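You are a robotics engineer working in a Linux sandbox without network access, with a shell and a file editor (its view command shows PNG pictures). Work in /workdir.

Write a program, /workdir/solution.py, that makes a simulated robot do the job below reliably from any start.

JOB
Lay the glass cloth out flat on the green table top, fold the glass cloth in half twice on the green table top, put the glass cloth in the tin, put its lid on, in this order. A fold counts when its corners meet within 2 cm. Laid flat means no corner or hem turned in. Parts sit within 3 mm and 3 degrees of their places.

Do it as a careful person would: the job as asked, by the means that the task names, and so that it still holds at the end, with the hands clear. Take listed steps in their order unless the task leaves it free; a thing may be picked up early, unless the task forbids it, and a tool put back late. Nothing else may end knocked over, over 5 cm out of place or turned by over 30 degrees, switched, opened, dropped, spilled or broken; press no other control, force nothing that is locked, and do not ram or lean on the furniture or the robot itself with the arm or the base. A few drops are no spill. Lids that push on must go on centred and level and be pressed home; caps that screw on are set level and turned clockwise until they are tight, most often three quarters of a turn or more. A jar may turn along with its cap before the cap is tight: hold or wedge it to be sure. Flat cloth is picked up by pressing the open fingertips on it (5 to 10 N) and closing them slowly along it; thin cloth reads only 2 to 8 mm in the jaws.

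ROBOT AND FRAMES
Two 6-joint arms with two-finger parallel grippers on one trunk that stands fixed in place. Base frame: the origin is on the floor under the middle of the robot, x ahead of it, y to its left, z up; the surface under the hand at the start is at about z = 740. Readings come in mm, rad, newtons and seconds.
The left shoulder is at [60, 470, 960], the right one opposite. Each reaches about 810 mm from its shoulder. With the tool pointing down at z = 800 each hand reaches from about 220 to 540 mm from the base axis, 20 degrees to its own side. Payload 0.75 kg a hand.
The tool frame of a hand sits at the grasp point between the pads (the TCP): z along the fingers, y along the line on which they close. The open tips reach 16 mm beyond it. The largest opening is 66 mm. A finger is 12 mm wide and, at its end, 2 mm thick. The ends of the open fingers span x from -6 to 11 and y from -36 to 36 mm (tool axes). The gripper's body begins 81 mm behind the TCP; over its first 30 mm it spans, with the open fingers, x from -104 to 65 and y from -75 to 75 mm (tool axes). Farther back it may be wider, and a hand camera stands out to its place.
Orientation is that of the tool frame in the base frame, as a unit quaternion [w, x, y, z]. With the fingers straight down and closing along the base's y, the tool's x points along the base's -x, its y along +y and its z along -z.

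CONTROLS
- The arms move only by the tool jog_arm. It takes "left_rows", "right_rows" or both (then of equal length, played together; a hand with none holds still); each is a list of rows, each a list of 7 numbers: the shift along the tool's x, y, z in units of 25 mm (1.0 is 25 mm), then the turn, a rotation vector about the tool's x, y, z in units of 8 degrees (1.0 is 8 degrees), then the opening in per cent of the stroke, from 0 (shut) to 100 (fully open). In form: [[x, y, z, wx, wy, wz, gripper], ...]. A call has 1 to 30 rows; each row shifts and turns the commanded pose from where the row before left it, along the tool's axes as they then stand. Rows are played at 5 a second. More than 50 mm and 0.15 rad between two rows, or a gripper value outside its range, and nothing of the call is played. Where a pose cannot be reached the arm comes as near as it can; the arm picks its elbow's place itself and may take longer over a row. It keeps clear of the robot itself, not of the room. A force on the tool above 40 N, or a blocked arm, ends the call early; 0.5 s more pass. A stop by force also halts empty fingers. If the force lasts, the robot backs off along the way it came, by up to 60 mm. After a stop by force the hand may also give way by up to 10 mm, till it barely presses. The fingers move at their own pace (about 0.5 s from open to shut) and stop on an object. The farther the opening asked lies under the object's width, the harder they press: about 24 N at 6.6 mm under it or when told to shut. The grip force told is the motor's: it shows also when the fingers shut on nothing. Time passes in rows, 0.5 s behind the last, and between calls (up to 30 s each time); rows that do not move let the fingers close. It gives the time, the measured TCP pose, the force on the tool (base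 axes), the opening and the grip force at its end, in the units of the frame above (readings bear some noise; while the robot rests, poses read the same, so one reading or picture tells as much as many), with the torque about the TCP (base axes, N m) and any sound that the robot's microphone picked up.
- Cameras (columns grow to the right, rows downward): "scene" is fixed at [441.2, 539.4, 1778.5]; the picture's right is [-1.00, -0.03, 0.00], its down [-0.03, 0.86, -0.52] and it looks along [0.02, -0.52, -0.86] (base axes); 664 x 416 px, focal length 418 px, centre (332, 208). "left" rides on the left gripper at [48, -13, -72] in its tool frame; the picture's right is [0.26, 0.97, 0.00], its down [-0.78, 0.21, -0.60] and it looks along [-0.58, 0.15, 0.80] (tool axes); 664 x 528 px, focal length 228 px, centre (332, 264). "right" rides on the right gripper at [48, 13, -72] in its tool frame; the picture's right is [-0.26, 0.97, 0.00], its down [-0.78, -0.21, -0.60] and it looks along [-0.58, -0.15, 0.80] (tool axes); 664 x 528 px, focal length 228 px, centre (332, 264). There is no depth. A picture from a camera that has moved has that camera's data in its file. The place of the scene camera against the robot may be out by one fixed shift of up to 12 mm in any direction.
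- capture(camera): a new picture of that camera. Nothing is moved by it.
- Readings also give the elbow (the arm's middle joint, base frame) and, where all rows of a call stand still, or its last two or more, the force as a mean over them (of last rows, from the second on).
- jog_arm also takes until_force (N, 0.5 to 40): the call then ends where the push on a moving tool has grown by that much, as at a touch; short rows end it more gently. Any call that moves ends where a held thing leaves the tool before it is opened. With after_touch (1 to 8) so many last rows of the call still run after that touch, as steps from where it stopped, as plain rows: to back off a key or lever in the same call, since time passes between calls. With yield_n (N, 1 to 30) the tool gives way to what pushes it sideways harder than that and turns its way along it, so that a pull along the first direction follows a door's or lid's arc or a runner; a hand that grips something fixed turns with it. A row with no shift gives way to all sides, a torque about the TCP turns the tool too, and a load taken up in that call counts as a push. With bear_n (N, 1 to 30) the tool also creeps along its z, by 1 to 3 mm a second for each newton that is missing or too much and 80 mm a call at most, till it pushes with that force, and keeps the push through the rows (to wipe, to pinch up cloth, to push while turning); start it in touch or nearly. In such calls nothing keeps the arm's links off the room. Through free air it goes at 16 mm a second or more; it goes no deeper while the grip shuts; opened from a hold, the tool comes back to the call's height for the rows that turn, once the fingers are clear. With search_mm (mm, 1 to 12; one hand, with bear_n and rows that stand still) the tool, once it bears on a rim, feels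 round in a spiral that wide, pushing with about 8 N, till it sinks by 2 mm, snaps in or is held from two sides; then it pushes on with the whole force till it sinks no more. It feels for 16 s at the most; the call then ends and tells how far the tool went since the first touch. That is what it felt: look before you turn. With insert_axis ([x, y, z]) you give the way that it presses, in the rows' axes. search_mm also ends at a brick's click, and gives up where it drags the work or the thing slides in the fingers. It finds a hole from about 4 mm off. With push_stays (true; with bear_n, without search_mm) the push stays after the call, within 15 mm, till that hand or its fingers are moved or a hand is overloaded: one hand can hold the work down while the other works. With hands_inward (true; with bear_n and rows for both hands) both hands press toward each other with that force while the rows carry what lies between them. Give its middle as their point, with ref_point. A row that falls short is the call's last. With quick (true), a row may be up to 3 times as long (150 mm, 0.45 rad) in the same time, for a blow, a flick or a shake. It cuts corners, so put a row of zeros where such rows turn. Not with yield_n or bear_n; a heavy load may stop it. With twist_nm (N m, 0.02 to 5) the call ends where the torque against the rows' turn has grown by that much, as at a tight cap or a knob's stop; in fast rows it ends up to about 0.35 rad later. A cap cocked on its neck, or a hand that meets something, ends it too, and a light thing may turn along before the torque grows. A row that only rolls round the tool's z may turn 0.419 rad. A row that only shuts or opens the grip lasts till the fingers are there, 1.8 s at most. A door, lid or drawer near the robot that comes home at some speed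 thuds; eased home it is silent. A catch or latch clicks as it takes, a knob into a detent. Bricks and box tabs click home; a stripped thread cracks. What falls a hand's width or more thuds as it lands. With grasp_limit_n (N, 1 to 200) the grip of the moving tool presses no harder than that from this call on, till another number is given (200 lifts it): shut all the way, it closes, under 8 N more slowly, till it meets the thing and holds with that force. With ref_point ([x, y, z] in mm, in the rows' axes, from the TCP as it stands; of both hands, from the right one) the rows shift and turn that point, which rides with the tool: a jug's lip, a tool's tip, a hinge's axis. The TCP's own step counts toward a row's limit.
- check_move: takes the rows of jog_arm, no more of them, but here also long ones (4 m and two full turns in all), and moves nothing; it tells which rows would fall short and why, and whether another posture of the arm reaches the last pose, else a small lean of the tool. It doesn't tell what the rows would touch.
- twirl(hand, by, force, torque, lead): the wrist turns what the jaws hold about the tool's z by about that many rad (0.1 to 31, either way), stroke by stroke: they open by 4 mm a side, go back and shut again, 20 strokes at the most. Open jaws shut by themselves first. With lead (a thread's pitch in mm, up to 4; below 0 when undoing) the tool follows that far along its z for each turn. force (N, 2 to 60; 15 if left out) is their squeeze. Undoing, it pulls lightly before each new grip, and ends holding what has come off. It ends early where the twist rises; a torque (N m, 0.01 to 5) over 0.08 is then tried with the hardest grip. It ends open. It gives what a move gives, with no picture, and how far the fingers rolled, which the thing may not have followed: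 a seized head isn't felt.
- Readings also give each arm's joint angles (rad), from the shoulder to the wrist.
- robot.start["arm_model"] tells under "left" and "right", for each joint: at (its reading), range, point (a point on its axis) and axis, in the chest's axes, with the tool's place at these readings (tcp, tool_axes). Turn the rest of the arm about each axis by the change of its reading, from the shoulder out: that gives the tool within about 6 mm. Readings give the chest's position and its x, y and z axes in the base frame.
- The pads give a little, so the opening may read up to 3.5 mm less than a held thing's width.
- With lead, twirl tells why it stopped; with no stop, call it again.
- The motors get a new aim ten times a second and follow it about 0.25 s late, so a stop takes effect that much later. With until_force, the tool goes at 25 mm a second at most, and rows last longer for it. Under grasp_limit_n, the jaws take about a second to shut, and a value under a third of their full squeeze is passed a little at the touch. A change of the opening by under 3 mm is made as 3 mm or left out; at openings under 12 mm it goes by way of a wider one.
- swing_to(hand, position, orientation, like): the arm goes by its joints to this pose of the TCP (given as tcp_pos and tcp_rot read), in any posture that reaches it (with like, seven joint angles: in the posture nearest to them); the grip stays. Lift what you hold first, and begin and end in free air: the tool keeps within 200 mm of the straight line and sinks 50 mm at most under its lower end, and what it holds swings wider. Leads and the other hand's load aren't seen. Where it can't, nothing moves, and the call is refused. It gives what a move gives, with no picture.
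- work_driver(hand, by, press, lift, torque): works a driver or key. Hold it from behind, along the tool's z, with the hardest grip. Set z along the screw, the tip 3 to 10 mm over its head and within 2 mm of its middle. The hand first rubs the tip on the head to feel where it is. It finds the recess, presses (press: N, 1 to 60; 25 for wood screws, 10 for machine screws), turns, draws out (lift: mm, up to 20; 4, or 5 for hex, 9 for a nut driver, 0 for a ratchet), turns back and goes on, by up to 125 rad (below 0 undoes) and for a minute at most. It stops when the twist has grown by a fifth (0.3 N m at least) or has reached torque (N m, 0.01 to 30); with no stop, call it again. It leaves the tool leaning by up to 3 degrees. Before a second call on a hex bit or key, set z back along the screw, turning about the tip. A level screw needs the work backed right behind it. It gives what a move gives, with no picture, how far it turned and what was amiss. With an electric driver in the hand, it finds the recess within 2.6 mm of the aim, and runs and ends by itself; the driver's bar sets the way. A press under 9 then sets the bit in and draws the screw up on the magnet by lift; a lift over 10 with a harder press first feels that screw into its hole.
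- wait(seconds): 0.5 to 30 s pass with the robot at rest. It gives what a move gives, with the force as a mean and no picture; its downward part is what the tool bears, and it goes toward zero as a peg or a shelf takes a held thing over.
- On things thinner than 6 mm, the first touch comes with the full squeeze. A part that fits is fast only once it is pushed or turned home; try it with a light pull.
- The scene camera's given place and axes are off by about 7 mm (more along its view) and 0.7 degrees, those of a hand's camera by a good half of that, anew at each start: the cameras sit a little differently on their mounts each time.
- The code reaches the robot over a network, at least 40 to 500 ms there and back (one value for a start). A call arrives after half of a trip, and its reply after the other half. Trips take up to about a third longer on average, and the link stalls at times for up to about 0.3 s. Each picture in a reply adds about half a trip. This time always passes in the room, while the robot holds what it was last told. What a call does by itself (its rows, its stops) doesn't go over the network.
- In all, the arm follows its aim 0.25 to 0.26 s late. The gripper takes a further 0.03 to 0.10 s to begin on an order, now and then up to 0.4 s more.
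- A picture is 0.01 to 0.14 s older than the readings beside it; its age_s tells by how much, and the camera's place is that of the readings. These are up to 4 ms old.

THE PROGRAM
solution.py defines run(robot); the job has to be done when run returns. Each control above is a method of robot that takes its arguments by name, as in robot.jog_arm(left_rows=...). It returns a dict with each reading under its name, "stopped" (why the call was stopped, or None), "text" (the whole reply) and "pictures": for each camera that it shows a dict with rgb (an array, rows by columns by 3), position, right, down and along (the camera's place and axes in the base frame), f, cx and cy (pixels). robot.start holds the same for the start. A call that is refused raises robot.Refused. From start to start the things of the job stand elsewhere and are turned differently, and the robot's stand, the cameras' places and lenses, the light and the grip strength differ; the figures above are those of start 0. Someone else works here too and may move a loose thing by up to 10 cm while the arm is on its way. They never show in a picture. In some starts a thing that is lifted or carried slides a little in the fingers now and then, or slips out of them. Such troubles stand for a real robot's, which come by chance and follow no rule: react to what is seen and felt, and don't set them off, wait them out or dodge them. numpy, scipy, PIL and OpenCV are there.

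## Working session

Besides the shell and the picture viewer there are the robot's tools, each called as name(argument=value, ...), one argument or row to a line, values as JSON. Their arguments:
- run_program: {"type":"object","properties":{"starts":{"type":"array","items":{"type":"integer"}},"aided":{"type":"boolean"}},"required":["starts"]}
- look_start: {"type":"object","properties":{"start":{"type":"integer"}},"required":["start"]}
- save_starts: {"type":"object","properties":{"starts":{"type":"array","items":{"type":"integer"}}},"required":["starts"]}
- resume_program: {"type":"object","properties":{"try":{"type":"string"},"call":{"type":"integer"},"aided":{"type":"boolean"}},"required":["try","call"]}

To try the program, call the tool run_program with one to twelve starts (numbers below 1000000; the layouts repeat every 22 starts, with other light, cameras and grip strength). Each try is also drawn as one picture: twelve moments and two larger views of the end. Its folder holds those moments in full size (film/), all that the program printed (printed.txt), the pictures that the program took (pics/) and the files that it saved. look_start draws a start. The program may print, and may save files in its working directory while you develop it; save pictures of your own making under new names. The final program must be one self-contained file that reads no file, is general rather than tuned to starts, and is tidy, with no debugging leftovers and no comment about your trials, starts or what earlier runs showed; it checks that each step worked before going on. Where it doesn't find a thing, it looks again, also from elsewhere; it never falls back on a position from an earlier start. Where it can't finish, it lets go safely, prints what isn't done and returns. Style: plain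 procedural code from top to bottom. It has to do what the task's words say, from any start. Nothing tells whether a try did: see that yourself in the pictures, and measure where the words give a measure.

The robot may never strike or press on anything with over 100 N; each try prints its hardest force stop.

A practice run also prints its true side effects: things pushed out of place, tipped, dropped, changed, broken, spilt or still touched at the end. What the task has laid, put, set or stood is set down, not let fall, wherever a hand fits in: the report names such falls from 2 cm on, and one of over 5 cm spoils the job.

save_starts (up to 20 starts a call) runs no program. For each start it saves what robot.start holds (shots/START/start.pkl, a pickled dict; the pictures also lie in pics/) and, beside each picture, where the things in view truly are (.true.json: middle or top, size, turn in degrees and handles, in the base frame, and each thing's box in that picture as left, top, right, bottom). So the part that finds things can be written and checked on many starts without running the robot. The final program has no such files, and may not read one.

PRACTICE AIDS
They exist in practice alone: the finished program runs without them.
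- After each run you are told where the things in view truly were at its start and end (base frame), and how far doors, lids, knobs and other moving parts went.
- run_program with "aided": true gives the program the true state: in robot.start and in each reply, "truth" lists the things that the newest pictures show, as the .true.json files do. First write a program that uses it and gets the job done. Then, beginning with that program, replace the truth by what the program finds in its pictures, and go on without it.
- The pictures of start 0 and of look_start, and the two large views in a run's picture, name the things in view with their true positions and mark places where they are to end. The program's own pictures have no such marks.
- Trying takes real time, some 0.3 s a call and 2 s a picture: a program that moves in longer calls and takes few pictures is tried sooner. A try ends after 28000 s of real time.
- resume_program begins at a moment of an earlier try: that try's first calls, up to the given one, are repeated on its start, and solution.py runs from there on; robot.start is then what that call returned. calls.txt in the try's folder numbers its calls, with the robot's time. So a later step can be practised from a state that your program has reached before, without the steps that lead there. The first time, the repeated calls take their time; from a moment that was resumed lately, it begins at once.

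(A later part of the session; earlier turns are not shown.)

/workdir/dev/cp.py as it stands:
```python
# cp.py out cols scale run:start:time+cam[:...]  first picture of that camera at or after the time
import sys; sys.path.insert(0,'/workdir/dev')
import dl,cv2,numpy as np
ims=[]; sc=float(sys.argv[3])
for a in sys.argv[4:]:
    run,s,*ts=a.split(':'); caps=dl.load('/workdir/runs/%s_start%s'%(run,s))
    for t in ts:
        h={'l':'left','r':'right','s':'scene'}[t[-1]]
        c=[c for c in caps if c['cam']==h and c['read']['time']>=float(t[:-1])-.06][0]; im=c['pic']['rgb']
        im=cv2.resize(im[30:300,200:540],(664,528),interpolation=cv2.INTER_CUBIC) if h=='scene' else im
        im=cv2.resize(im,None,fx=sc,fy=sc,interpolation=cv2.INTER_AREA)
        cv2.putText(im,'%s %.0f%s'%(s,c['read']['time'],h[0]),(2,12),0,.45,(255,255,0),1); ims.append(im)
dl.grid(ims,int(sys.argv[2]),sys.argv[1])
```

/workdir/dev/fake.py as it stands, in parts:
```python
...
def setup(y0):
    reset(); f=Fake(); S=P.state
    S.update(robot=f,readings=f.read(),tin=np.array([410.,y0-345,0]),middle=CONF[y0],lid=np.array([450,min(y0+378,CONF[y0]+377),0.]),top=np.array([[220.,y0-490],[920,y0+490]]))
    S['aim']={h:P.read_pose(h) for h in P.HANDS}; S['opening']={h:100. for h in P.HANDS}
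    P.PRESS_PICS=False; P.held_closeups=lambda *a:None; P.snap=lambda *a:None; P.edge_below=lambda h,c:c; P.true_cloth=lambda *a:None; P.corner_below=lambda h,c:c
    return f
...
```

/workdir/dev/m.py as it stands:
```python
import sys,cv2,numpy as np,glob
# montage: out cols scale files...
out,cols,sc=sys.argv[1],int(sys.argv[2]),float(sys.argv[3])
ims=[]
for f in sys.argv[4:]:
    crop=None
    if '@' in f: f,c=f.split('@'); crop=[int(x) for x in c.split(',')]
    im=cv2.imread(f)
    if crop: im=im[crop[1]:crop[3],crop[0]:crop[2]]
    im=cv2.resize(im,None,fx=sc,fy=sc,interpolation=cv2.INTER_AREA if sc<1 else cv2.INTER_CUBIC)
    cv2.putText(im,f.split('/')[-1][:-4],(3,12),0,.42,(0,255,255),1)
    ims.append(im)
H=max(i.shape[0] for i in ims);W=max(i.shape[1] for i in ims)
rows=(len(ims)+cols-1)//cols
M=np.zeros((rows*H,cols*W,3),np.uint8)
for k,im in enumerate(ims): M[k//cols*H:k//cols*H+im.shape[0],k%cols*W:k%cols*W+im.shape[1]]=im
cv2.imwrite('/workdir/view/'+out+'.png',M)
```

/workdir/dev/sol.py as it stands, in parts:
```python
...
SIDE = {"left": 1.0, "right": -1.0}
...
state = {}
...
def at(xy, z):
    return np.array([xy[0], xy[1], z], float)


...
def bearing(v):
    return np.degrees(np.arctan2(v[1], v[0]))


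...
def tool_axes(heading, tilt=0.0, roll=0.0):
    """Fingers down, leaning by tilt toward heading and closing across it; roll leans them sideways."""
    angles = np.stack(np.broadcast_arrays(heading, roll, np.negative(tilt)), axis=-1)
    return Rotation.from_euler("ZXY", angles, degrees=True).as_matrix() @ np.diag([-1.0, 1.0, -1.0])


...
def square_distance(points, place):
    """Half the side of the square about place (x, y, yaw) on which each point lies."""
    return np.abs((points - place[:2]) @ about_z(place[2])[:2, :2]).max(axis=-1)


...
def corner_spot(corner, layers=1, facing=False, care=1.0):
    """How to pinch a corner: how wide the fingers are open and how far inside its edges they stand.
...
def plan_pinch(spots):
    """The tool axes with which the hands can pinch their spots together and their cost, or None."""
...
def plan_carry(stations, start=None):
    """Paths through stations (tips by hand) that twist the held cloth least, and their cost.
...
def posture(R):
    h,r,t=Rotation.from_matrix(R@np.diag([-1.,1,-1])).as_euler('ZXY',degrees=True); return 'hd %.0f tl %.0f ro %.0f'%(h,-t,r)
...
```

```bash
cd /workdir; R=runs/028_start9; grep -v '  \. \|TRUE [A-Z]\|STATE\|TRUE survey\|find ' $R/log.txt | cut -c1-210; ls $R/d0* | xargs -n1 basename | tr '\n' ' '
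```

```text
228.4 corner left [245.4 92.0] place=[247.5 92.0] inward=-44.0 index=296 angles=[94.4 92.6 93.0]
228.4 corner right [246.8 -260.4] place=[251.1 -256.7] inward=45.7 index=391 angles=[112.2 103.4 95.6]
233.5 landing left=[-1.02 2.40 6.7] right=[-2.49 -1.59 9.4]
235.4 pressed left=([2.15 0.08 3.1] 17.5) right=([-2.70 -0.86 2.51] 18.7)
239.6 LOST stopped in row 8 (right hand): the held thing left the tool; the commanded pose is now the measured one ((left [271.7 71.5 757.5] [267.3 76.5 748.7]) (right [273.3 -229.7 759.3] [273.8 -233.9 753.4])
245.9 closed left=([1.53 -6.4 3.8] 3.6 0.00) right=([0.26 5.3 3.2] 3.8 0.00)
247.1 held left=[19.5 18.3] right=[21.1 20.2]
247.1 TRUE taken open 0.88 top 770.0 ((245 86 748) (257 -245 770) (589 -262 745) (582 92 750))
247.1 span 300.9 301.3
256.6 TRUE out open 0.53 top 927.0 ((479 84 901) (488 -244 927) (335 -252 744) (353 99 743))
259.5 misses left=[4.5 14.1] right=[-11.3 -3.7]
259.5 TRUE mid open 0.52 top 821.0 ((386 86 796) (397 -244 821) (336 -253 744) (353 100 743))
262.6 misses left=[0.35 8.8] right=[-0.61 -8.8]
265.1 misses left=[0.77 9.2] right=[-6.7 -7.4]
267.3 TRUE end open 0.50 top 775.0 ((355 91 755) (344 -239 775) (323 -250 744) (354 100 743))
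272.1 TRUE free open 0.51 top 760.0 ((355 90 746) (335 -242 759) (324 -249 745) (354 101 743))
278.5 PAIRS FOLD1 (11 19)
278.5 folded? ([355.3 180.6 357.2 180.0] [4.2 3.8 2.88 11.3] [2.61 0.83 4.0 1.38])
290.1 pressed right=([-2.47 0.53 3.5] 17.0)
300.4 twisted -102.6 -82.8 [-8.5 0.24]
300.4 PAIRS TWIST (12 18)
306.4 corner left [283.3 -3.0] place=[289.0 7.1] inward=-49.1 index=368 angles=[96.5 96.0 95.5]
306.4 corner right [267.8 -184.4] place=[273.0 -171.7] inward=42.6 index=361 angles=[98.4 94.0 91.5]
311.6 landing left=[0.43 -1.95 5.3] right=[-0.61 -0.84 8.7]
313.6 pressed left=([3.7 -2.24 4.8] 14.5) right=([0.25 0.91 3.7] 18.2)
319.9 LOST stopped in row 9 (right hand): the held thing left the tool; the commanded pose is now the measured one ((left [316.4 -23.9 758.3] [310.7 -14.9 745.1]) (right [298.4 -129.9 760.6] [294.9 -137.8 751.4
321.5 closed left=([4.9 -14.3 5.0] 9.8 0.00) right=([4.6 10.6 4.3] 3.6 -35.0)
322.8 held left=[27.2 23.2] right=[13.8 29.5]
322.8 TRUE taken open 0.44 top 768.0 ((603 6 746) (293 -18 762) (281 -13 750) (614 9 742))
322.8 span 111.3 110.5
332.2 TRUE out open 0.25 top 932.0 ((342 59 748) (441 34 922) (432 38 919) (286 -13 745))
335.1 misses left=[45.9 8.8] right=[13.1 -23.2]
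335.1 TRUE mid open 0.27 top 834.0 ((340 59 748) (352 29 824) (343 33 818) (286 -16 745))
335.1 AGAIN 74.7 1.12
343.8 TRUE out open 0.27 top 933.0 ((346 62 748) (438 31 923) (441 -113 799) (288 -49 748))
346.7 misses left=[24.1 18.0] right=[-16.4 -52.7]
346.7 TRUE mid open 0.30 top 834.0 ((346 63 748) (368 29 824) (447 -88 754) (290 -54 748))
346.7 AGAIN 77.4 6.4
355.3 TRUE out open 0.30 top 933.0 ((348 74 749) (438 31 923) (463 -98 785) (279 -73 746))
358.2 misses left=[23.4 31.0] right=[-28.1 -68.3]
358.2 TRUE mid open 0.33 top 834.0 ((348 75 749) (369 29 824) (406 -90 748) (280 -76 745))
361.6 misses right=[-7.7 -39.6]
364.2 misses right=[-16.0 -15.1]
367.5 TRUE end open 0.30 top 781.0 ((336 60 748) (351 -26 768) (376 -120 743) (260 -92 747))
373.1 TRUE free open 0.30 top 781.0 ((336 60 749) (344 -18 746) (377 -120 743) (260 -92 747))
380.4 PAIRS FOLD2 (78 107 112 120 170 185)
380.4 folded? ([271.9 244.4 203.8 115.9] [0.84 58.5 3.6 10.0] [21.2 2.00 1.90 1.29])
388.6 TRUE tin (410.0 -480.0 765.0) -90.0 tilt 0
394.1 corner right [468.5 -167.7] place=[460.3 -171.8] inward=129.4 index=83 angles=[103.4 99.8 99.9]
398.6 landing right=[-2.97 -1.61 12.1]
400.7 pressed right=([-0.44 3.3 3.3] 15.5)
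405.1 LOST stopped in row 11 (right hand): the held thing left the tool; the commanded pose is now the measured one ((right [440.2 -141.0 760.9] [435.2 -146.8 749.1])) (right joints allow a turn about the tool'
406.5 closed right=([6.3 2.96 4.8] 4.1 0.00)
411.9 PAIRS PADHANG (84 116 122 125 134 216)
417.2 PAIRS OVERTIN (88 111 114 115 132 211)
423.1 PAIRS INTIN (53 75 100 125 137 163)
428.1 PAIRS TIN (54 71 100 122 137 164)
439.3 TRUE tin lid (445.0 239.0 757.0) -80.0 tilt 0
453.8 TRUE tin lid (338.0 -6.0 757.0) -91.0 tilt 0
460.2 TRUE tin (410.0 -480.0 765.0) -90.0 tilt 0
460.2 tin high [407.6 -482.5 0.34]
462.3 TRUE tin (410.0 -480.0 765.0) -90.0 tilt 0
467.8 TRUE tin lid (338.0 -6.0 757.0) -91.0 tilt 0
473.7 TRUE tin lid (336.0 -6.0 757.0) -90.0 tilt 0
473.7 lid [333.4 -8.7 0.19] tin [407.9 -481.8 0.30] tip [408.7 -482.2 756.1]
484.0 yaw off 0.15 [-3.9 -0.88 61.1]
484.0 TRUE tin lid (408.0 -480.0 821.0) -90.0 tilt 1
484.0 TRUE tin (410.0 -480.0 765.0) -90.0 tilt 0
487.0 sunk [4.3 -0.65 43.9]
487.0 TRUE tin lid (416.0 -479.0 803.0) -90.0 tilt 2
487.0 TRUE tin (410.0 -480.0 765.0) -90.0 tilt 0
499.8 LOST stopped in row 3 (right hand): it sank and bears again, or is held from two sides; the commanded pose is now the measured one ((right [420.8 -481.6 808.9] [419.0 -478.8 817.5])) (right joints allow a
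499.8 
499.8 searched [7.4 -5.2 36.8]
499.8 TRUE tin lid (419.0 -484.0 799.0) -89.0 tilt 0
499.8 TRUE tin (410.0 -483.0 765.0) -89.0 tilt 0
503.2 TRUE tin lid (420.0 -484.0 799.0) -89.0 tilt 0
503.2 TRUE tin (411.0 -483.0 765.0) -89.0 tilt 0
d001_hoverl.png d002_hoverr.png d003_overl.png d004_overr.png d005_overl.png d006_overr.png d007_overl.png d008_overr.png d009_overl.png d010_overr.png d011_fold1.png d012_twist.png d013_hoverl.png d014_hoverr.png d015_overl.png d016_overr.png d017_overl.png d018_overr.png d019_overl.png d020_overr.png d021_overl.png d022_overr.png d023_overl.png d024_overr.png d025_overl.png d026_overr.png d027_fold2.png d028_hoverr.png 
```

```bash
cd /workdir; R=runs/028_start9; python3 dev/m.py a 6 0.65 $R/d00[5-9]*.png $R/d01*.png $R/d02[0-2]*; python3 dev/cp.py b 4 0.48 028:9:313l:313r:322l:322r:332s:335s:343s:346s:411s:417s:423s:430r; awk '$1>313 && $1<345' $R/log.txt | grep '  \. ' | cut -c1-110;  awk '$1>473' $R/log.txt | grep '  \. ' | cut -c1-110
```

```text
313.6   . l [315.8 -27.2 744.8] lag [6.3 -7.2 12.1] hd -46 tl 18 ro -0 F [0.30 1.80 17.1] g 48.0 w331
313.6   . r [291.5 -137.9 743.7] lag [2.11 3.6 7.1] hd 10 tl -3 ro 1 F [-2.40 -2.60 20.4] g 48.5 w331
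319.9   . l [315.5 -29.5 744.7] lag [0.00 0.00 0.00] hd -47 tl 18 ro -0 F [-1.80 2.00 3.6] g 12.5 w378
319.9   . r [293.1 -133.1 744.2] lag [0.00 0.00 0.00] hd 10 tl -3 ro 1 F [0.80 1.20 3.9] g 13.0 w378
321.5   . l [315.5 -30.0 745.0] lag [-0.01 -0.53 0.31] hd -47 tl 18 ro -0 F [-0.70 -0.90 0.40] g 9.8 w391
321.5   . r [292.8 -132.3 744.3] lag [-0.30 0.80 0.07] hd 10 tl -3 ro 2 F [-0.70 -1.20 0.80] g 3.6 w391
322.8   . l [310.5 -26.8 748.8] lag [-1.55 -1.80 -5.2] hd -47 tl 18 ro -0 F [3.3 -8.9 -3.2] g 9.8 w398
322.8   . r [290.9 -135.5 750.1] lag [-0.28 3.3 -3.9] hd 10 tl -3 ro 2 F [2.90 6.5 -3.0] g 3.6 w398
327.9   . l [327.9 1.47 1117.9] lag [1.78 -0.33 -12.1] hd -38 tl 29 ro -9 F [0.60 0.10 -3.1] g 9.8 w434
327.9   . r [323.1 -107.2 1130.2] lag [0.18 -3.7 0.22] hd 18 tl -0 ro 10 F [-4.4 -5.5 -5.0] g 3.6 w434
329.4   . l [254.2 22.7 1108.1] lag [-0.77 -2.90 -2.44] hd -36 tl 29 ro -10 F [1.70 -6.2 2.80] g 9.8 w445
329.4   . r [256.5 -83.9 1107.0] lag [1.54 1.72 -3.5] hd 21 tl -0 ro 10 F [4.1 5.9 3.2] g 3.6 w445
332.2   . l [458.2 25.7 914.1] lag [-6.8 0.07 1.14] hd -37 tl 30 ro -10 F [-4.8 2.90 -0.40] g 9.8 w461
332.2   . r [457.5 -81.2 911.7] lag [-7.5 4.4 -2.41] hd 20 tl -1 ro 10 F [-6.8 -3.8 -0.90] g 3.6 w461
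335.1   . l [371.6 19.9 817.2] lag [1.47 -5.7 8.0] hd -37 tl 31 ro -10 F [1.50 -2.10 0.50] g 9.8 w478
335.1   . r [369.3 -84.7 804.0] lag [-0.82 0.90 -5.7] hd 21 tl -1 ro 10 F [4.8 6.5 -1.90] g 3.6 w478
339.5   . l [336.5 28.4 1052.5] lag [1.46 2.77 -13.6] hd -36 tl 29 ro -10 F [1.00 -0.90 -2.10] g 9.8 w505
339.5   . r [335.6 -80.9 1055.6] lag [0.63 4.8 -9.3] hd 20 tl -1 ro 9 F [0.90 0.40 -2.40] g 3.6 w505
341.1   . l [253.3 25.8 1108.0] lag [-1.75 0.14 -3.1] hd -36 tl 30 ro -10 F [2.30 -6.8 2.80] g 9.8 w513
341.1   . r [259.1 -82.8 1108.0] lag [4.1 2.83 -1.98] hd 21 tl -0 ro 10 F [3.7 6.7 3.8] g 3.6 w513
343.8   . l [456.2 22.2 915.3] lag [-8.8 -3.5 1.24] hd -36 tl 29 ro -10 F [-3.7 4.1 -1.20] g 9.8 w528
343.8   . r [459.6 -84.0 911.1] lag [-5.4 1.61 -1.90] hd 20 tl -0 ro 10 F [-7.4 -3.8 -0.80] g 3.6 w528
473.7   . r [334.2 -9.1 756.1] lag [-5.3 -3.7 -8.0] hd 59 tl -1 ro -0 F [-4.0 -6.3 1.20] g 25.2 w982
479.7   . r [405.6 -478.2 826.8] lag [-3.0 4.0 -0.34] hd 59 tl -1 ro 1 F [0.10 -0.10 -0.20] g 25.2 w1001
480.8   . r [408.4 -482.4 817.2] lag [-3.3 3.8 -2.26] hd 60 tl -2 ro 1 F [0.70 0.60 0.00] g 25.2 w1005
481.9   . r [408.1 -482.9 817.0] lag [-3.9 3.1 -4.4] hd 60 tl -2 ro 0 F [-0.20 -0.60 -1.10] g 25.2 w1008
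482.9   . r [406.5 -482.9 817.2] lag [-6.1 2.46 -6.3] hd 60 tl -2 ro 1 F [-0.70 1.10 -1.40] g 25.2 w1012
484.0   . r [404.8 -483.1 817.2] lag [-9.9 1.58 -8.2] hd 60 tl -2 ro 1 F [-3.1 -0.30 -2.70] g 25.2 w1015
487.0   . r [412.9 -482.9 800.1] lag [-1.79 1.81 -1.38] hd 60 tl -2 ro 0 F [-0.50 0.50 2.30] g 25.2 w1030
499.8   . r [416.0 -487.4 792.9] lag [0.00 0.00 0.00] hd 59 tl -2 ro 2 F [-1.50 0.30 4.6] g 25.2 w1092
502.0   . r [416.7 -486.5 793.5] lag [0.67 0.88 0.55] hd 59 tl -2 ro 1 F [-0.20 0.50 2.70] g 65.5 w1102
503.2   . r [402.7 -483.6 878.3] lag [-5.9 -1.41 -8.8] hd 59 tl -2 ro 2 F [0.30 -0.70 -1.70] g 65.5 w1105
506.8   . r [416.5 -481.9 1075.3] lag [-3.2 0.36 -5.3] hd -1 tl -0 ro -0 F [-2.80 0.80 -2.60] g 65.5 w1115
```

View /workdir/view/a.png

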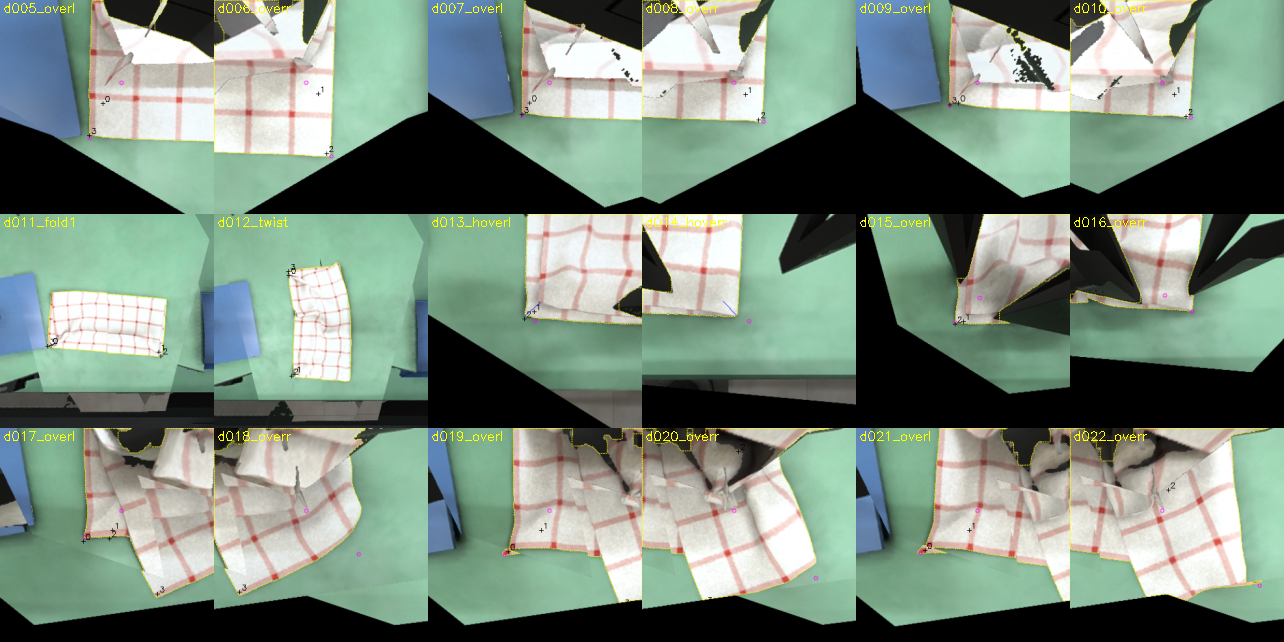

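View /workdir/view/b.png

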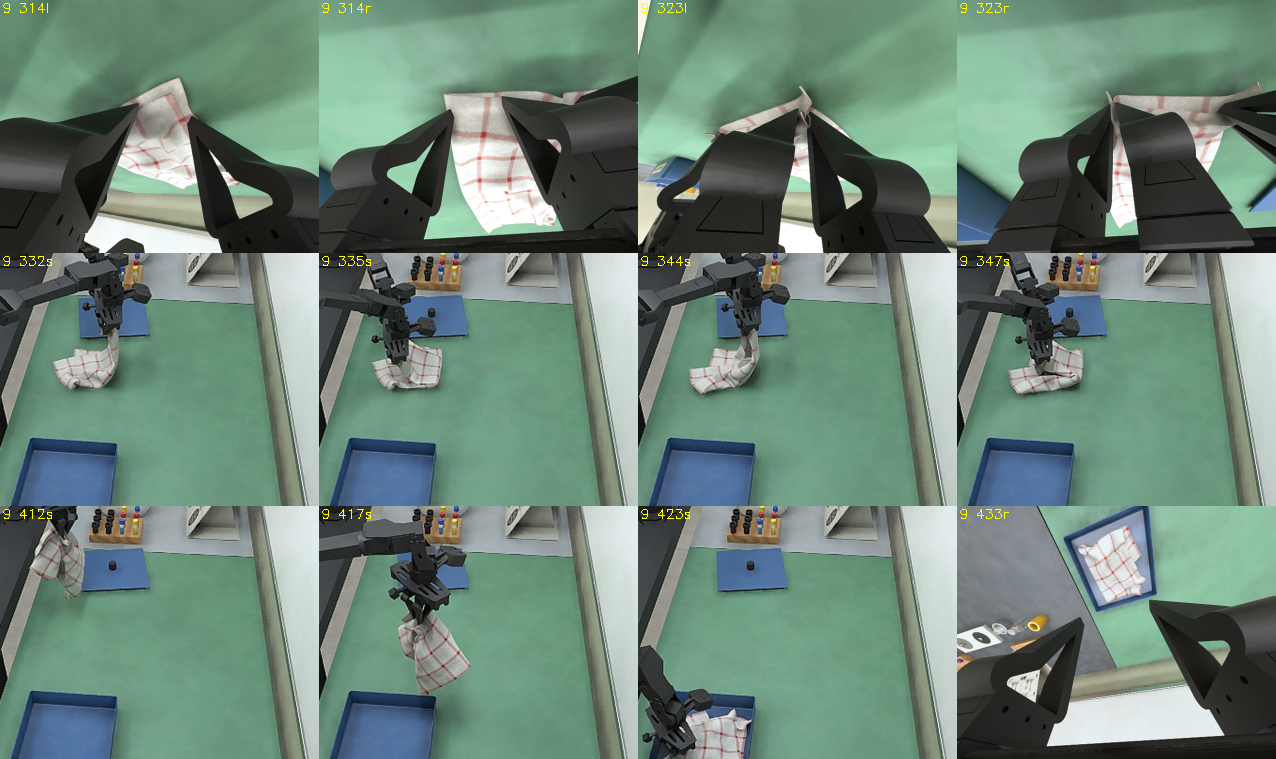

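```bash
cd /workdir; cat > /tmp/srch.py <<'EOF'
import sys,os,time; sys.path.insert(0,'/workdir/dev')
import fake, sol as S, numpy as np
from fake import *
D=S.direction
def clear(pts,lid):
    pts=np.vstack([np.linspace(a,b,12) for a,b in zip(pts,np.roll(pts,1,0))])
    return min(S.square_distance(pts,S.state['tin']).min()-S.TIN_HALF,S.square_distance(pts,lid).min()-S.LID_HALF)
def slay(o,a,span,start):
    u,h=D(a),D(a+90)
    st=[{k:S.at(o+x*u+S.SIDE[k]*span/2*h,740+z) for k in S.HANDS} for x,z in((0,375),(95,285),(210,175),(70,17))]
    p,c=S.plan_carry(st,start)
    return c,p
for y0 in (-135,-35,65,165):
    f=setup(y0); lid=np.array([590.,y0+370,0]); m=S.state['middle']; res=[]
    for a in (-55,-45,-35,35,45,55):
        u,h=D(a),D(a+90); s=1 if a<0 else -1
        for y1 in range(-140,141,20):
            P1=np.array([262.,y1]); P2=P1+178*u; F=P1+s*175*h
            if clear(np.array([P1,P2,P2+s*350*h,P1+s*350*h]),lid)<15: continue
            start={k:(np.array([330,m+S.SIDE[k]*150,1130.]),S.tool_axes(-45*S.SIDE[k])) for k in S.HANDS}
            c1,p=slay(F-52*u,a,300,start)
            if not np.isfinite(c1): continue
            cp=dict(place=P1,inward=S.bearing(u+s*h)); cs=dict(place=P2,inward=S.bearing(-u+s*h))
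            sp={'left' if s>0 else 'right':S.corner_spot(cp,2,True,2),'right' if s>0 else 'left':S.corner_spot(cs,1,True)}
            pl=S.plan_pinch(sp)
            if pl: res.append((c1/4+pl[1],a,y1,c1,pl[1],' | '.join(S.posture(pl[0][k]) for k in S.HANDS),max(abs(np.degrees(np.arccos(-w[1][2,2]))) for k in p for w in p[k])))
    print('==',y0)
    for sg in(-1,1):
        for r in sorted(r for r in res if r[1]*sg>0)[:4]: print('%.0f ang %d y1 %d slay %.0f pinch %.0f %s maxtilt %.0f'%r)
EOF
time python3 /tmp/srch.py
```

```text
== -135
136 ang -55 y1 -100 slay 143 pinch 101 hd -10 tl 32 ro 0 | hd 70 tl -4 ro 0 maxtilt 57
158 ang -55 y1 -120 slay 148 pinch 121 hd -20 tl 32 ro 0 | hd 70 tl -4 ro 0 maxtilt 67
74 ang 35 y1 40 slay 52 pinch 61 hd -100 tl 36 ro 0 | hd -10 tl -4 ro 0 maxtilt 18
75 ang 35 y1 20 slay 56 pinch 61 hd -100 tl 36 ro 0 | hd -10 tl -4 ro 0 maxtilt 21
75 ang 35 y1 0 slay 59 pinch 61 hd -100 tl 36 ro 0 | hd -10 tl -4 ro 0 maxtilt 25
77 ang 35 y1 -20 slay 65 pinch 61 hd -100 tl 36 ro 0 | hd -10 tl -4 ro 0 maxtilt 28
== -35
93 ang -55 y1 -20 slay 118 pinch 63 hd -5 tl -4 ro 0 | hd 80 tl 32 ro 0 maxtilt 41
93 ang -55 y1 0 slay 119 pinch 63 hd -5 tl -4 ro 0 | hd 80 tl 32 ro 0 maxtilt 38
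107 ang -45 y1 -60 slay 87 pinch 86 hd -0 tl 16 ro 0 | hd 60 tl -4 ro 0 maxtilt 36
108 ang -55 y1 -40 slay 123 pinch 77 hd -0 tl -4 ro 0 | hd 80 tl 24 ro 0 maxtilt 44
74 ang 35 y1 40 slay 52 pinch 61 hd -100 tl 36 ro 0 | hd -10 tl -4 ro 0 maxtilt 18
81 ang 45 y1 20 slay 82 pinch 61 hd -90 tl 36 ro 0 | hd -0 tl -4 ro 0 maxtilt 28
82 ang 45 y1 0 slay 85 pinch 61 hd -90 tl 36 ro 0 | hd -0 tl -4 ro 0 maxtilt 25
82 ang 45 y1 40 slay 85 pinch 61 hd -90 tl 36 ro 0 | hd -0 tl -4 ro 0 maxtilt 32
== 65
94 ang -55 y1 80 slay 132 pinch 61 hd -10 tl -4 ro 0 | hd 80 tl 36 ro 0 maxtilt 42
96 ang -55 y1 100 slay 143 pinch 61 hd -10 tl -4 ro 0 | hd 80 tl 36 ro 0 maxtilt 48
99 ang -35 y1 -40 slay 52 pinch 86 hd 10 tl 16 ro 0 | hd 70 tl -4 ro 0 maxtilt 18
99 ang -45 y1 40 slay 88 pinch 77 hd 10 tl -4 ro 0 | hd 90 tl 24 ro 0 maxtilt 33
99 ang 55 y1 40 slay 123 pinch 68 hd -80 tl 28 ro -0 | hd 0 tl -4 ro 0 maxtilt 44
118 ang 55 y1 60 slay 131 pinch 86 hd -50 tl -4 ro 0 | hd 10 tl 16 ro 0 maxtilt 48
120 ang 55 y1 80 slay 135 pinch 87 hd -50 tl -0 ro 0 | hd 10 tl 20 ro 0 maxtilt 54
136 ang 55 y1 100 slay 143 pinch 101 hd -70 tl -4 ro 0 | hd 10 tl 32 ro -0 maxtilt 57
== 165
106 ang -35 y1 60 slay 78 pinch 86 hd 10 tl 16 ro 0 | hd 65 tl -0 ro 0 maxtilt 36
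112 ang -45 y1 80 slay 103 pinch 87 hd -0 tl 20 ro 0 | hd 60 tl -0 ro 0 maxtilt 41
112 ang -45 y1 140 slay 142 pinch 77 hd 10 tl -4 ro 0 | hd 90 tl 24 ro 0 maxtilt 57
113 ang -35 y1 80 slay 89 pinch 91 hd 10 tl 12 ro 0 | hd 55 tl 4 ro 0 maxtilt 41
real	0m25.097s
user	0m23.809s
sys	0m1.283s
```

```bash
cd /workdir; ls; ls dev dev/parts; wc -l dev/parts/*; cat dev/build.sh; cat dev/parts/p1*
```

```text
cnt
dev
pics
runs
shots
solution.py
start0
view
dev:
build.sh
c1.py
c2.py
c3.py
c4.py
c5.py
c6.py
cp.py
dbg.py
dl.py
e1.py
e2.py
e3.py
e4.py
ed.py
fake.py
lg.sh
lib0.py
m.py
mv.py
off.py
parts
parts_v1
parts_v2
parts_v3
parts_v4
pin.py
pp.py
rel.py
sol.py
summ.py
sv.py
t1.py
t2.py
t3.py
t4.py
v1.py
x1.py
x10.py
x11.py
x12.py
x2.py
x3.py
x4.py
x5.py
x6.py
x7.py
x8.py
x9.py

dev/parts:
p1.py
p2.py
p3.py
p4.py
p5.py
p6.py
p7.py
p9.py
  401 dev/parts/p1.py
  236 dev/parts/p2.py
  104 dev/parts/p3.py
  147 dev/parts/p4.py
  430 dev/parts/p5.py
  178 dev/parts/p6.py
   86 dev/parts/p7.py
   18 dev/parts/p9.py
 1600 total
#!/bin/bash
# build.sh [final|extra.py]
cd /workdir
if [ "$1" = final ]; then cat dev/parts/p*.py | grep -v '#D$' > solution.py
else cat dev/parts/p*.py dev/dbg.py $1 > solution.py; fi
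cp solution.py dev/sol.py; python3 -c "import ast;ast.parse(open('solution.py').read())"
"""Lay the glass cloth flat, fold it twice, put it in the tin and put the lid on.

Lengths are in mm and angles in degrees; places are in the base frame. The pose
of a hand is the point between its fingertips together with the tool's axes.
"""
import cv2
import numpy as np
from scipy.ndimage import gaussian_filter1d, map_coordinates
from scipy.optimize import least_squares
from scipy.spatial.transform import Rotation

HANDS = ("left", "right")
SIDE = {"left": 1.0, "right": -1.0}
OTHER = {"left": "right", "right": "left"}
UP = np.array([0.0, 0.0, 1.0])

# The arms and their grippers.
UPPER_ARM, FOREARM, WRIST_TO_TCP = 305.9, 300.0, 200.0
STROKE = 66.0
TIP = np.array([4.0, 0.0, 16.0])
GRIPPER_HULL = np.array([[x, s * y, z] for s in (1, -1) for x, y, z in (
    (56, 27, -64), (68, 27, -80), (20, 75, -81), (-20, 75, -81),
    (-104, 25, -81), (-132, 25, -105), (18, 45, -40), (-18, 45, -40))], float)
FINGER_HULL = np.array([[4, y, z] for y in (-16, 16) for z in (16, -24)], float)
GRIPPER_BALLS = np.array([
    (0, 0, -5, 20), (0, 22, -50, 20), (0, -22, -50, 20), (58, 0, -76, 32), (-50, 0, -118, 20),
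    (-102, 0, -116, 33), (0, 0, -130, 38), (0, 0, -165, 40), (0, 0, -200, 45),
    *((0, y, -95, 22) for y in (-60, -30, 0, 30, 60))], float)
BALL_RADII = np.r_[GRIPPER_BALLS[:, 3], np.full(5, 48.0)]
STAND_FRONT, STAND_TOP = 184.0, 865.0

# The things of the job.
TABLE = 740.0
CLOTH = 346.0
TIN_HALF, TIN_RIM = 112.7, 790.0
LID_HALF, LID_PLATE, KNOB_TOP, KNOB_WIDTH = 114.0, 751.0, 774.0, 24.0

state = {}


class Unfinished(Exception):
    """A step of the job cannot be done."""


# ---------------------------------------------------------------- geometry

def unit(v):
    return np.asarray(v, float) / (np.linalg.norm(v, axis=-1, keepdims=True) + 1e-9)


def dot(a, b):
    return (a * b).sum(axis=-1)


def distance(a, b):
    return np.linalg.norm(np.subtract(a, b), axis=-1)


def at(xy, z):
    return np.array([xy[0], xy[1], z], float)


def direction(angle):
    return np.array([np.cos(np.radians(angle)), np.sin(np.radians(angle))])


def bearing(v):
    return np.degrees(np.arctan2(v[1], v[0]))


def wrapped(angle, period=360.0):
    return (angle + period / 2) % period - period / 2


def about_z(angle):
    return Rotation.from_euler("z", angle, degrees=True).as_matrix()


def tool_axes(heading, tilt=0.0, roll=0.0):
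    """Fingers down, leaning by tilt toward heading and closing across it; roll leans them sideways."""
    angles = np.stack(np.broadcast_arrays(heading, roll, np.negative(tilt)), axis=-1)
    return Rotation.from_euler("ZXY", angles, degrees=True).as_matrix() @ np.diag([-1.0, 1.0, -1.0])


def heading_of(axes):
    return bearing(axes[:, 1]) - 90


def angle_between(axes, other):
    return np.degrees(np.arccos(np.clip(((axes * other).sum(axis=(-1, -2)) - 1) / 2, -1, 1)))


# ---------------------------------------------------------------- arm model

def azimuth(hand, place):
    return bearing(np.asarray(place)[:2] - state["shoulder"][hand][:2])


def joint_lines(hand, tcp, axes):
    """Axis and a point on it for each of the six joints, from the shoulder out."""
    shoulder, fingers = state["shoulder"][hand], axes[..., 2]
    wrist = tcp - WRIST_TO_TCP * fingers
    arm = wrist - shoulder
    out, span = unit(arm * [1, 1, 0]), np.linalg.norm(arm, axis=-1)
    cosine = (span ** 2 + UPPER_ARM ** 2 - FOREARM ** 2) / (2 * span * UPPER_ARM)
    rise = (np.arctan2(arm[..., 2], dot(arm, out)) + np.arccos(np.minimum(cosine, 1.0)))[..., None]
    elbow = shoulder + UPPER_ARM * (np.cos(rise) * out + np.sin(rise) * UP)
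    forearm, across = unit(wrist - elbow), np.cross(UP, out)
    return [(UP, shoulder), (across, shoulder), (across, elbow), (forearm, wrist),
            (unit(np.cross(forearm, fingers)), wrist), (fingers, wrist)]


def wrist_roll(hand, tip, axes):
    bend = joint_lines(hand, tip - axes @ TIP, axes)[4][0]
    return np.degrees(np.arctan2(dot(bend, axes[..., 0]), dot(bend, axes[..., 1])))


def within_reach(hand, tip, axes, margin=0.0):
    lines = joint_lines(hand, tip - axes @ TIP, axes)
    (_, shoulder), (across, _), (_, elbow), (forearm, wrist), (bend, _), (fingers, _) = lines
    return ((distance(wrist, shoulder) < 586 - margin) & (elbow[..., 2] > shoulder[2] + 60)
            & (dot(forearm, fingers) > -0.5) & (dot(forearm, fingers) < 0.975)
            & (dot(bend, across) > 0.25) & (np.abs(wrist_roll(hand, tip, axes)) < 150))


def misalignment(lines, offsets):
    """Rigid motion of the tool that results from offsets of the joint readings."""
    turn, shift = np.eye(3), np.zeros(3)
    for (axis, point), offset in list(zip(lines, offsets))[::-1]:
        step = cv2.Rodrigues(np.radians(offset) * axis)[0]
        turn, shift = step @ turn, step @ (shift - point) + point
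    return turn, shift


def read_pose(hand):
    w, x, y, z = state["readings"][hand + "_tcp_rot"]
    return (np.array(state["readings"][hand + "_tcp_pos"], float),
            Rotation.from_quat([x, y, z, w]).as_matrix())


def corrected(hand, tcp, axes):
    turn, shift = misalignment(joint_lines(hand, tcp, axes), state["offsets"][hand])
    return turn @ (tcp + axes @ TIP) + shift, turn @ axes


def pose_of(hand):
    """Where the fingertips truly are."""
    return corrected(hand, *read_pose(hand))


def aim_of(hand):
    """Where the fingertips were last sent."""
    return corrected(hand, *state["aim"][hand])


def as_read(hand, tip, axes):
    """The readings at which the fingertips truly have this pose."""
    tcp, read = tip - axes @ TIP, axes
    for _ in range(4):
        turn, shift = misalignment(joint_lines(hand, tcp, read), state["offsets"][hand])
        tcp, read = turn.T @ (tip - axes @ TIP - shift), turn.T @ axes
    return tcp, read


def turn_between(hand, start, end):
    """The turn from one pose to another (in tool axes) that does not pass the wrist's stop."""
    turn = Rotation.from_matrix(start[1].T @ end[1]).as_rotvec()
    (base, roll), (last_base, last_roll) = (
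        (azimuth(hand, tip), wrapped(heading_of(axes) - azimuth(hand, tip)))
        for tip, axes in (start[:2], end[:2]))
    if abs(wrapped(last_base - base) + last_roll - roll) > 180:
        turn -= 2 * np.pi * unit(turn)
    return turn


def on_gripper(tip, axes, points):
    """Where points given in the tool's frame are."""
    return tip + (points - TIP) @ np.swapaxes(axes, -1, -2)


def clear_of_things(tip, axes):
    """Whether the gripper stays off the table, the stand and the tin's walls."""
    body, fingers = on_gripper(tip, axes, GRIPPER_HULL), on_gripper(tip, axes, FINGER_HULL)
    blocked = (body[..., 2] < TABLE + 20) | (body[..., 0] < STAND_FRONT) & (body[..., 2] < STAND_TOP)
    blocked = blocked.any(axis=-1)
    for points, inside in ((body, 0), (fingers, TIN_HALF - 12)) if "tin" in state else ():
        off_centre = square_distance(points[..., :2], state["tin"])
        blocked |= ((off_centre > inside) & (off_centre < TIN_HALF + 12)
                    & (points[..., 2] < TIN_RIM + 10)).any(axis=-1)
    return ~blocked


def square_distance(points, place):
    """Half the side of the square about place (x, y, yaw) on which each point lies."""
    return np.abs((points - place[:2]) @ about_z(place[2])[:2, :2]).max(axis=-1)


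def least_tilt(hand, tip, heading, low=0, high=45, margin=0.0):
    """The most upright tilt with which the hand gets there, or None."""
    for tilt in range(low, high + 1, 3):
        axes = tool_axes(heading, tilt)
        if within_reach(hand, tip, axes, margin):
            return tilt if clear_of_things(tip, axes) else None
    return None


def arm_balls(hand, tip, axes):
    """The centres of balls with BALL_RADII that cover the gripper and the forearm."""
    (_, elbow), (_, wrist) = joint_lines(hand, tip - axes @ TIP, axes)[2:4]
    return np.concatenate([on_gripper(tip, axes, GRIPPER_BALLS[:, :3]),
                           np.linspace(wrist, elbow, 6, axis=-2)[..., 1:, :]], axis=-2)


def gap_between(one, other):
    """The free space between two arms given as balls; one may be a stack of them."""
    return (distance(one[..., None, :], other) - BALL_RADII[:, None] - BALL_RADII).min(axis=(-1, -2))


def postures(hand, tip, candidates, costs, margin=0.0):
    """Those of the candidate axes with which a hand can be at tip and their costs, cheapest first."""
    usable = within_reach(hand, tip, candidates, margin) & clear_of_things(tip, candidates)
    order = np.flatnonzero(usable & np.isfinite(costs))
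    order = order[np.argsort(costs[order])][:500]
    return candidates[order], costs[order]


def keep_apart(tips, ways):
    """The cheapest postures in which the hands don't touch, as (axes by hand, cost), or None."""
    if not all(len(costs) for _, costs in ways.values()):
        return None
    if len(ways) == 1:
        (hand, (candidates, costs)), = ways.items()
        return {hand: candidates[0]}, costs[0]
    (left, left_costs), (right, right_costs) = ways["left"], ways["right"]
    left_balls = arm_balls("left", tips["left"], left)
    best, least = None, np.inf
    for axes, cost, balls in zip(right, right_costs, arm_balls("right", tips["right"], right)):
        count = np.searchsorted(left_costs, least - cost)
        if count == 0:
            break
        gaps = gap_between(left_balls[:count], balls)
        totals = np.where(gaps > 20, cost + left_costs[:count] + 1.5 * np.maximum(40 - gaps, 0), np.inf)
        if totals.min() < least:
            best, least = {"left": left[np.argmin(totals)], "right": axes}, totals.min()
    return best and (best, least)


# ---------------------------------------------------------------- moving

def grip_width(hand):
    return state["readings"][hand + "_grip_width"]


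def follow(paths, speed=240.0, rest=0, **options):
    """Take hands through their waypoints (tip, axes, opening); None keeps a value.

    The hands' paths have equally many waypoints and are played together.
    Returns False if the motion was stopped early.
    """
    rows = {hand: [] for hand in paths}
    for waypoints in zip(*paths.values()):
        legs, count = {}, 1
        for hand, (tip, axes, opening) in zip(paths, waypoints):
            last_tip, last_axes = aim_of(hand)
            goal = as_read(hand, last_tip if tip is None else np.asarray(tip, float),
                           last_axes if axes is None else axes)
            start = state["aim"][hand]
            shift = goal[0] - start[0]
            turn = turn_between(hand, start, goal)
            count = max(count, int(np.linalg.norm(shift) / (speed / 5)) + 1,
                        int(np.degrees(np.linalg.norm(turn)) / 8.4) + 1)
            legs[hand] = (start[1], shift, turn)
            state["aim"][hand] = goal
            if opening is not None:
                state["opening"][hand] = min(100.0, 100.0 * opening / STROKE)
        for hand, (axes, shift, turn) in legs.items():
            for _ in range(count):
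                row = [*(axes.T @ shift / count / 25), *(np.degrees(turn) / count / 8)]
                rows[hand].append([float(v) for v in row + [state["opening"][hand]]])
                axes = axes @ cv2.Rodrigues(turn / count)[0]
    for hand in rows:
        rows[hand] += [[0.0] * 6 + [float(state["opening"][hand])]] * rest
    arrived = True
    for first in range(0, len(next(iter(rows.values()))), 30):
        batch = {hand + "_rows": rows[hand][first:first + 30] for hand in rows}
        reply = state["readings"] = state["robot"].jog_arm(**batch, **options)
        arrived = not reply["stopped"] and "out of reach" not in reply["text"]
        if not arrived:
            break
    if not arrived or any(distance(read_pose(hand)[0], state["aim"][hand][0]) > 45 for hand in paths):
        note("LOST", reply["stopped"], [(h, read_pose(h)[0], state["aim"][h][0]) for h in paths], [l for l in reply["text"].split("\n") if not l.startswith(("left_", "right_", "chest", "time", "truth"))][:3])  #D
        lose_aim(paths)
        arrived = False
    trace(paths)  #D
    return arrived


def lose_aim(hands):
    """After a motion that ended early, all that is known of the hands' aims is where they are."""
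    for hand in hands:
        state["aim"][hand] = read_pose(hand)
        state["adrift"].add(hand)


def regain_aim(hand):
    """Send a hand in free air to its aim outright, so that later steps start from a known pose."""
    tcp, axes = state["aim"][hand]
    try:
        state["readings"] = state["robot"].swing_to(
            hand=hand, position=tcp.tolist(), like=list(state["readings"][hand + "_joint angles"]),
            orientation=np.roll(Rotation.from_matrix(axes).as_quat(), 1).tolist())
        state["adrift"].discard(hand)
    except state["robot"].Refused as refusal:
        note("REFUSED", refusal)  #D
        pass


def move(goals, speed=240.0, rest=0, **options):
    return follow({hand: [goal] for hand, goal in goals.items()}, speed, rest, **options)


def set_grip(hands, opening):
    """Open or shut the fingers; if a stop halts them on the way, they are told again."""
    return any(move({hand: (None, None, opening) for hand in hands}, rest=2) for _ in range(3))


def home_in(goals, tolerance=1.5, tries=3):
    """Bring resting fingertips onto their goals, which friction and weight hold them off.

    A goal without a height leaves the height as it is.
    """
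    for _ in range(tries):
        steps = {}
        for hand, goal in goals.items():
            miss = np.zeros(3)
            miss[:len(goal)] = goal - pose_of(hand)[0][:len(goal)]
            if np.linalg.norm(miss) > tolerance:
                steps[hand] = (aim_of(hand)[0] + miss, None, None)
        if not steps or not move(steps, speed=100):
            break


def parking(hand):
    """A pose back over the stand, out of the scene camera's view of the table."""
    return np.array([150.0, SIDE[hand] * 200, 930.0]), tool_axes(-SIDE[hand] * 70), STROKE


def drawn_in(hand, tip, axes):
    """The tip, or if the arm can't stretch so far, a point that much nearer the shoulder."""
    inward = at(unit(state["shoulder"][hand][:2] - tip[:2]), 0)
    return next((tip + step * inward for step in range(0, 90, 10)
                 if within_reach(hand, tip + step * inward, axes)), tip)


def route(hand, start, goal, height):
    """Waypoints from one pose to another by way of that height."""
    far = distance(goal[0][:2], start[0][:2]) > 60
    rise, over = (drawn_in(hand, at(tip, max(tip[2], height)), axes) if far else tip
                  for tip, axes in (start[:2], goal[:2]))
    return [(rise, start[1], None), (over, *goal[1:]), goal]


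def crowding(stages, height):
    """How badly the arms get in each other's way if they go to these goals in turn."""
    poses, total = {hand: aim_of(hand) for hand in HANDS}, 0.0
    for goals in stages:
        paths = {hand: route(hand, poses[hand], goals[hand], height) for hand in goals}
        for leg in range(3):
            ends = dict(poses, **{hand: paths[hand][leg][:2] for hand in goals})
            for share in np.linspace(0.125, 1, 8):
                balls = []
                for hand in HANDS:
                    (tip, axes), end = poses[hand], ends[hand][0]
                    turn = cv2.Rodrigues(share * turn_between(hand, poses[hand], ends[hand]))[0]
                    balls.append(arm_balls(hand, tip + share * (end - tip), axes @ turn))
                total += max(14 - gap_between(*balls), 0)
            poses = ends
    return total


def travel(goals, height=880.0):
    """Go to poses (tip, axes, opening), one hand after the other if they would meet."""
    choices = [[goals]]
    for hand in goals:
        other = OTHER[hand]
        in_turn = [{hand: goals[hand]}] + ([{other: goals[other]}] if other in goals else [])
        choices += [in_turn, [{other: parking(other)}] + in_turn]
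    if crowding(choices[0], height) > 0:
        choices.sort(key=lambda stages: crowding(stages, height) + 3 * len(stages))
        note("crowded", [(len(s), crowding(s, height)) for s in choices])  #D
    for stage in choices[0]:
        if not any(follow({hand: route(hand, aim_of(hand), goal, height + extra)
                           for hand, goal in stage.items()}) for extra in (0, 30)):
            return False
        for hand in state["adrift"] & set(stage):
            regain_aim(hand)
    return True


def park(hands):
    return travel({hand: parking(hand) for hand in hands}, height=920.0)
```

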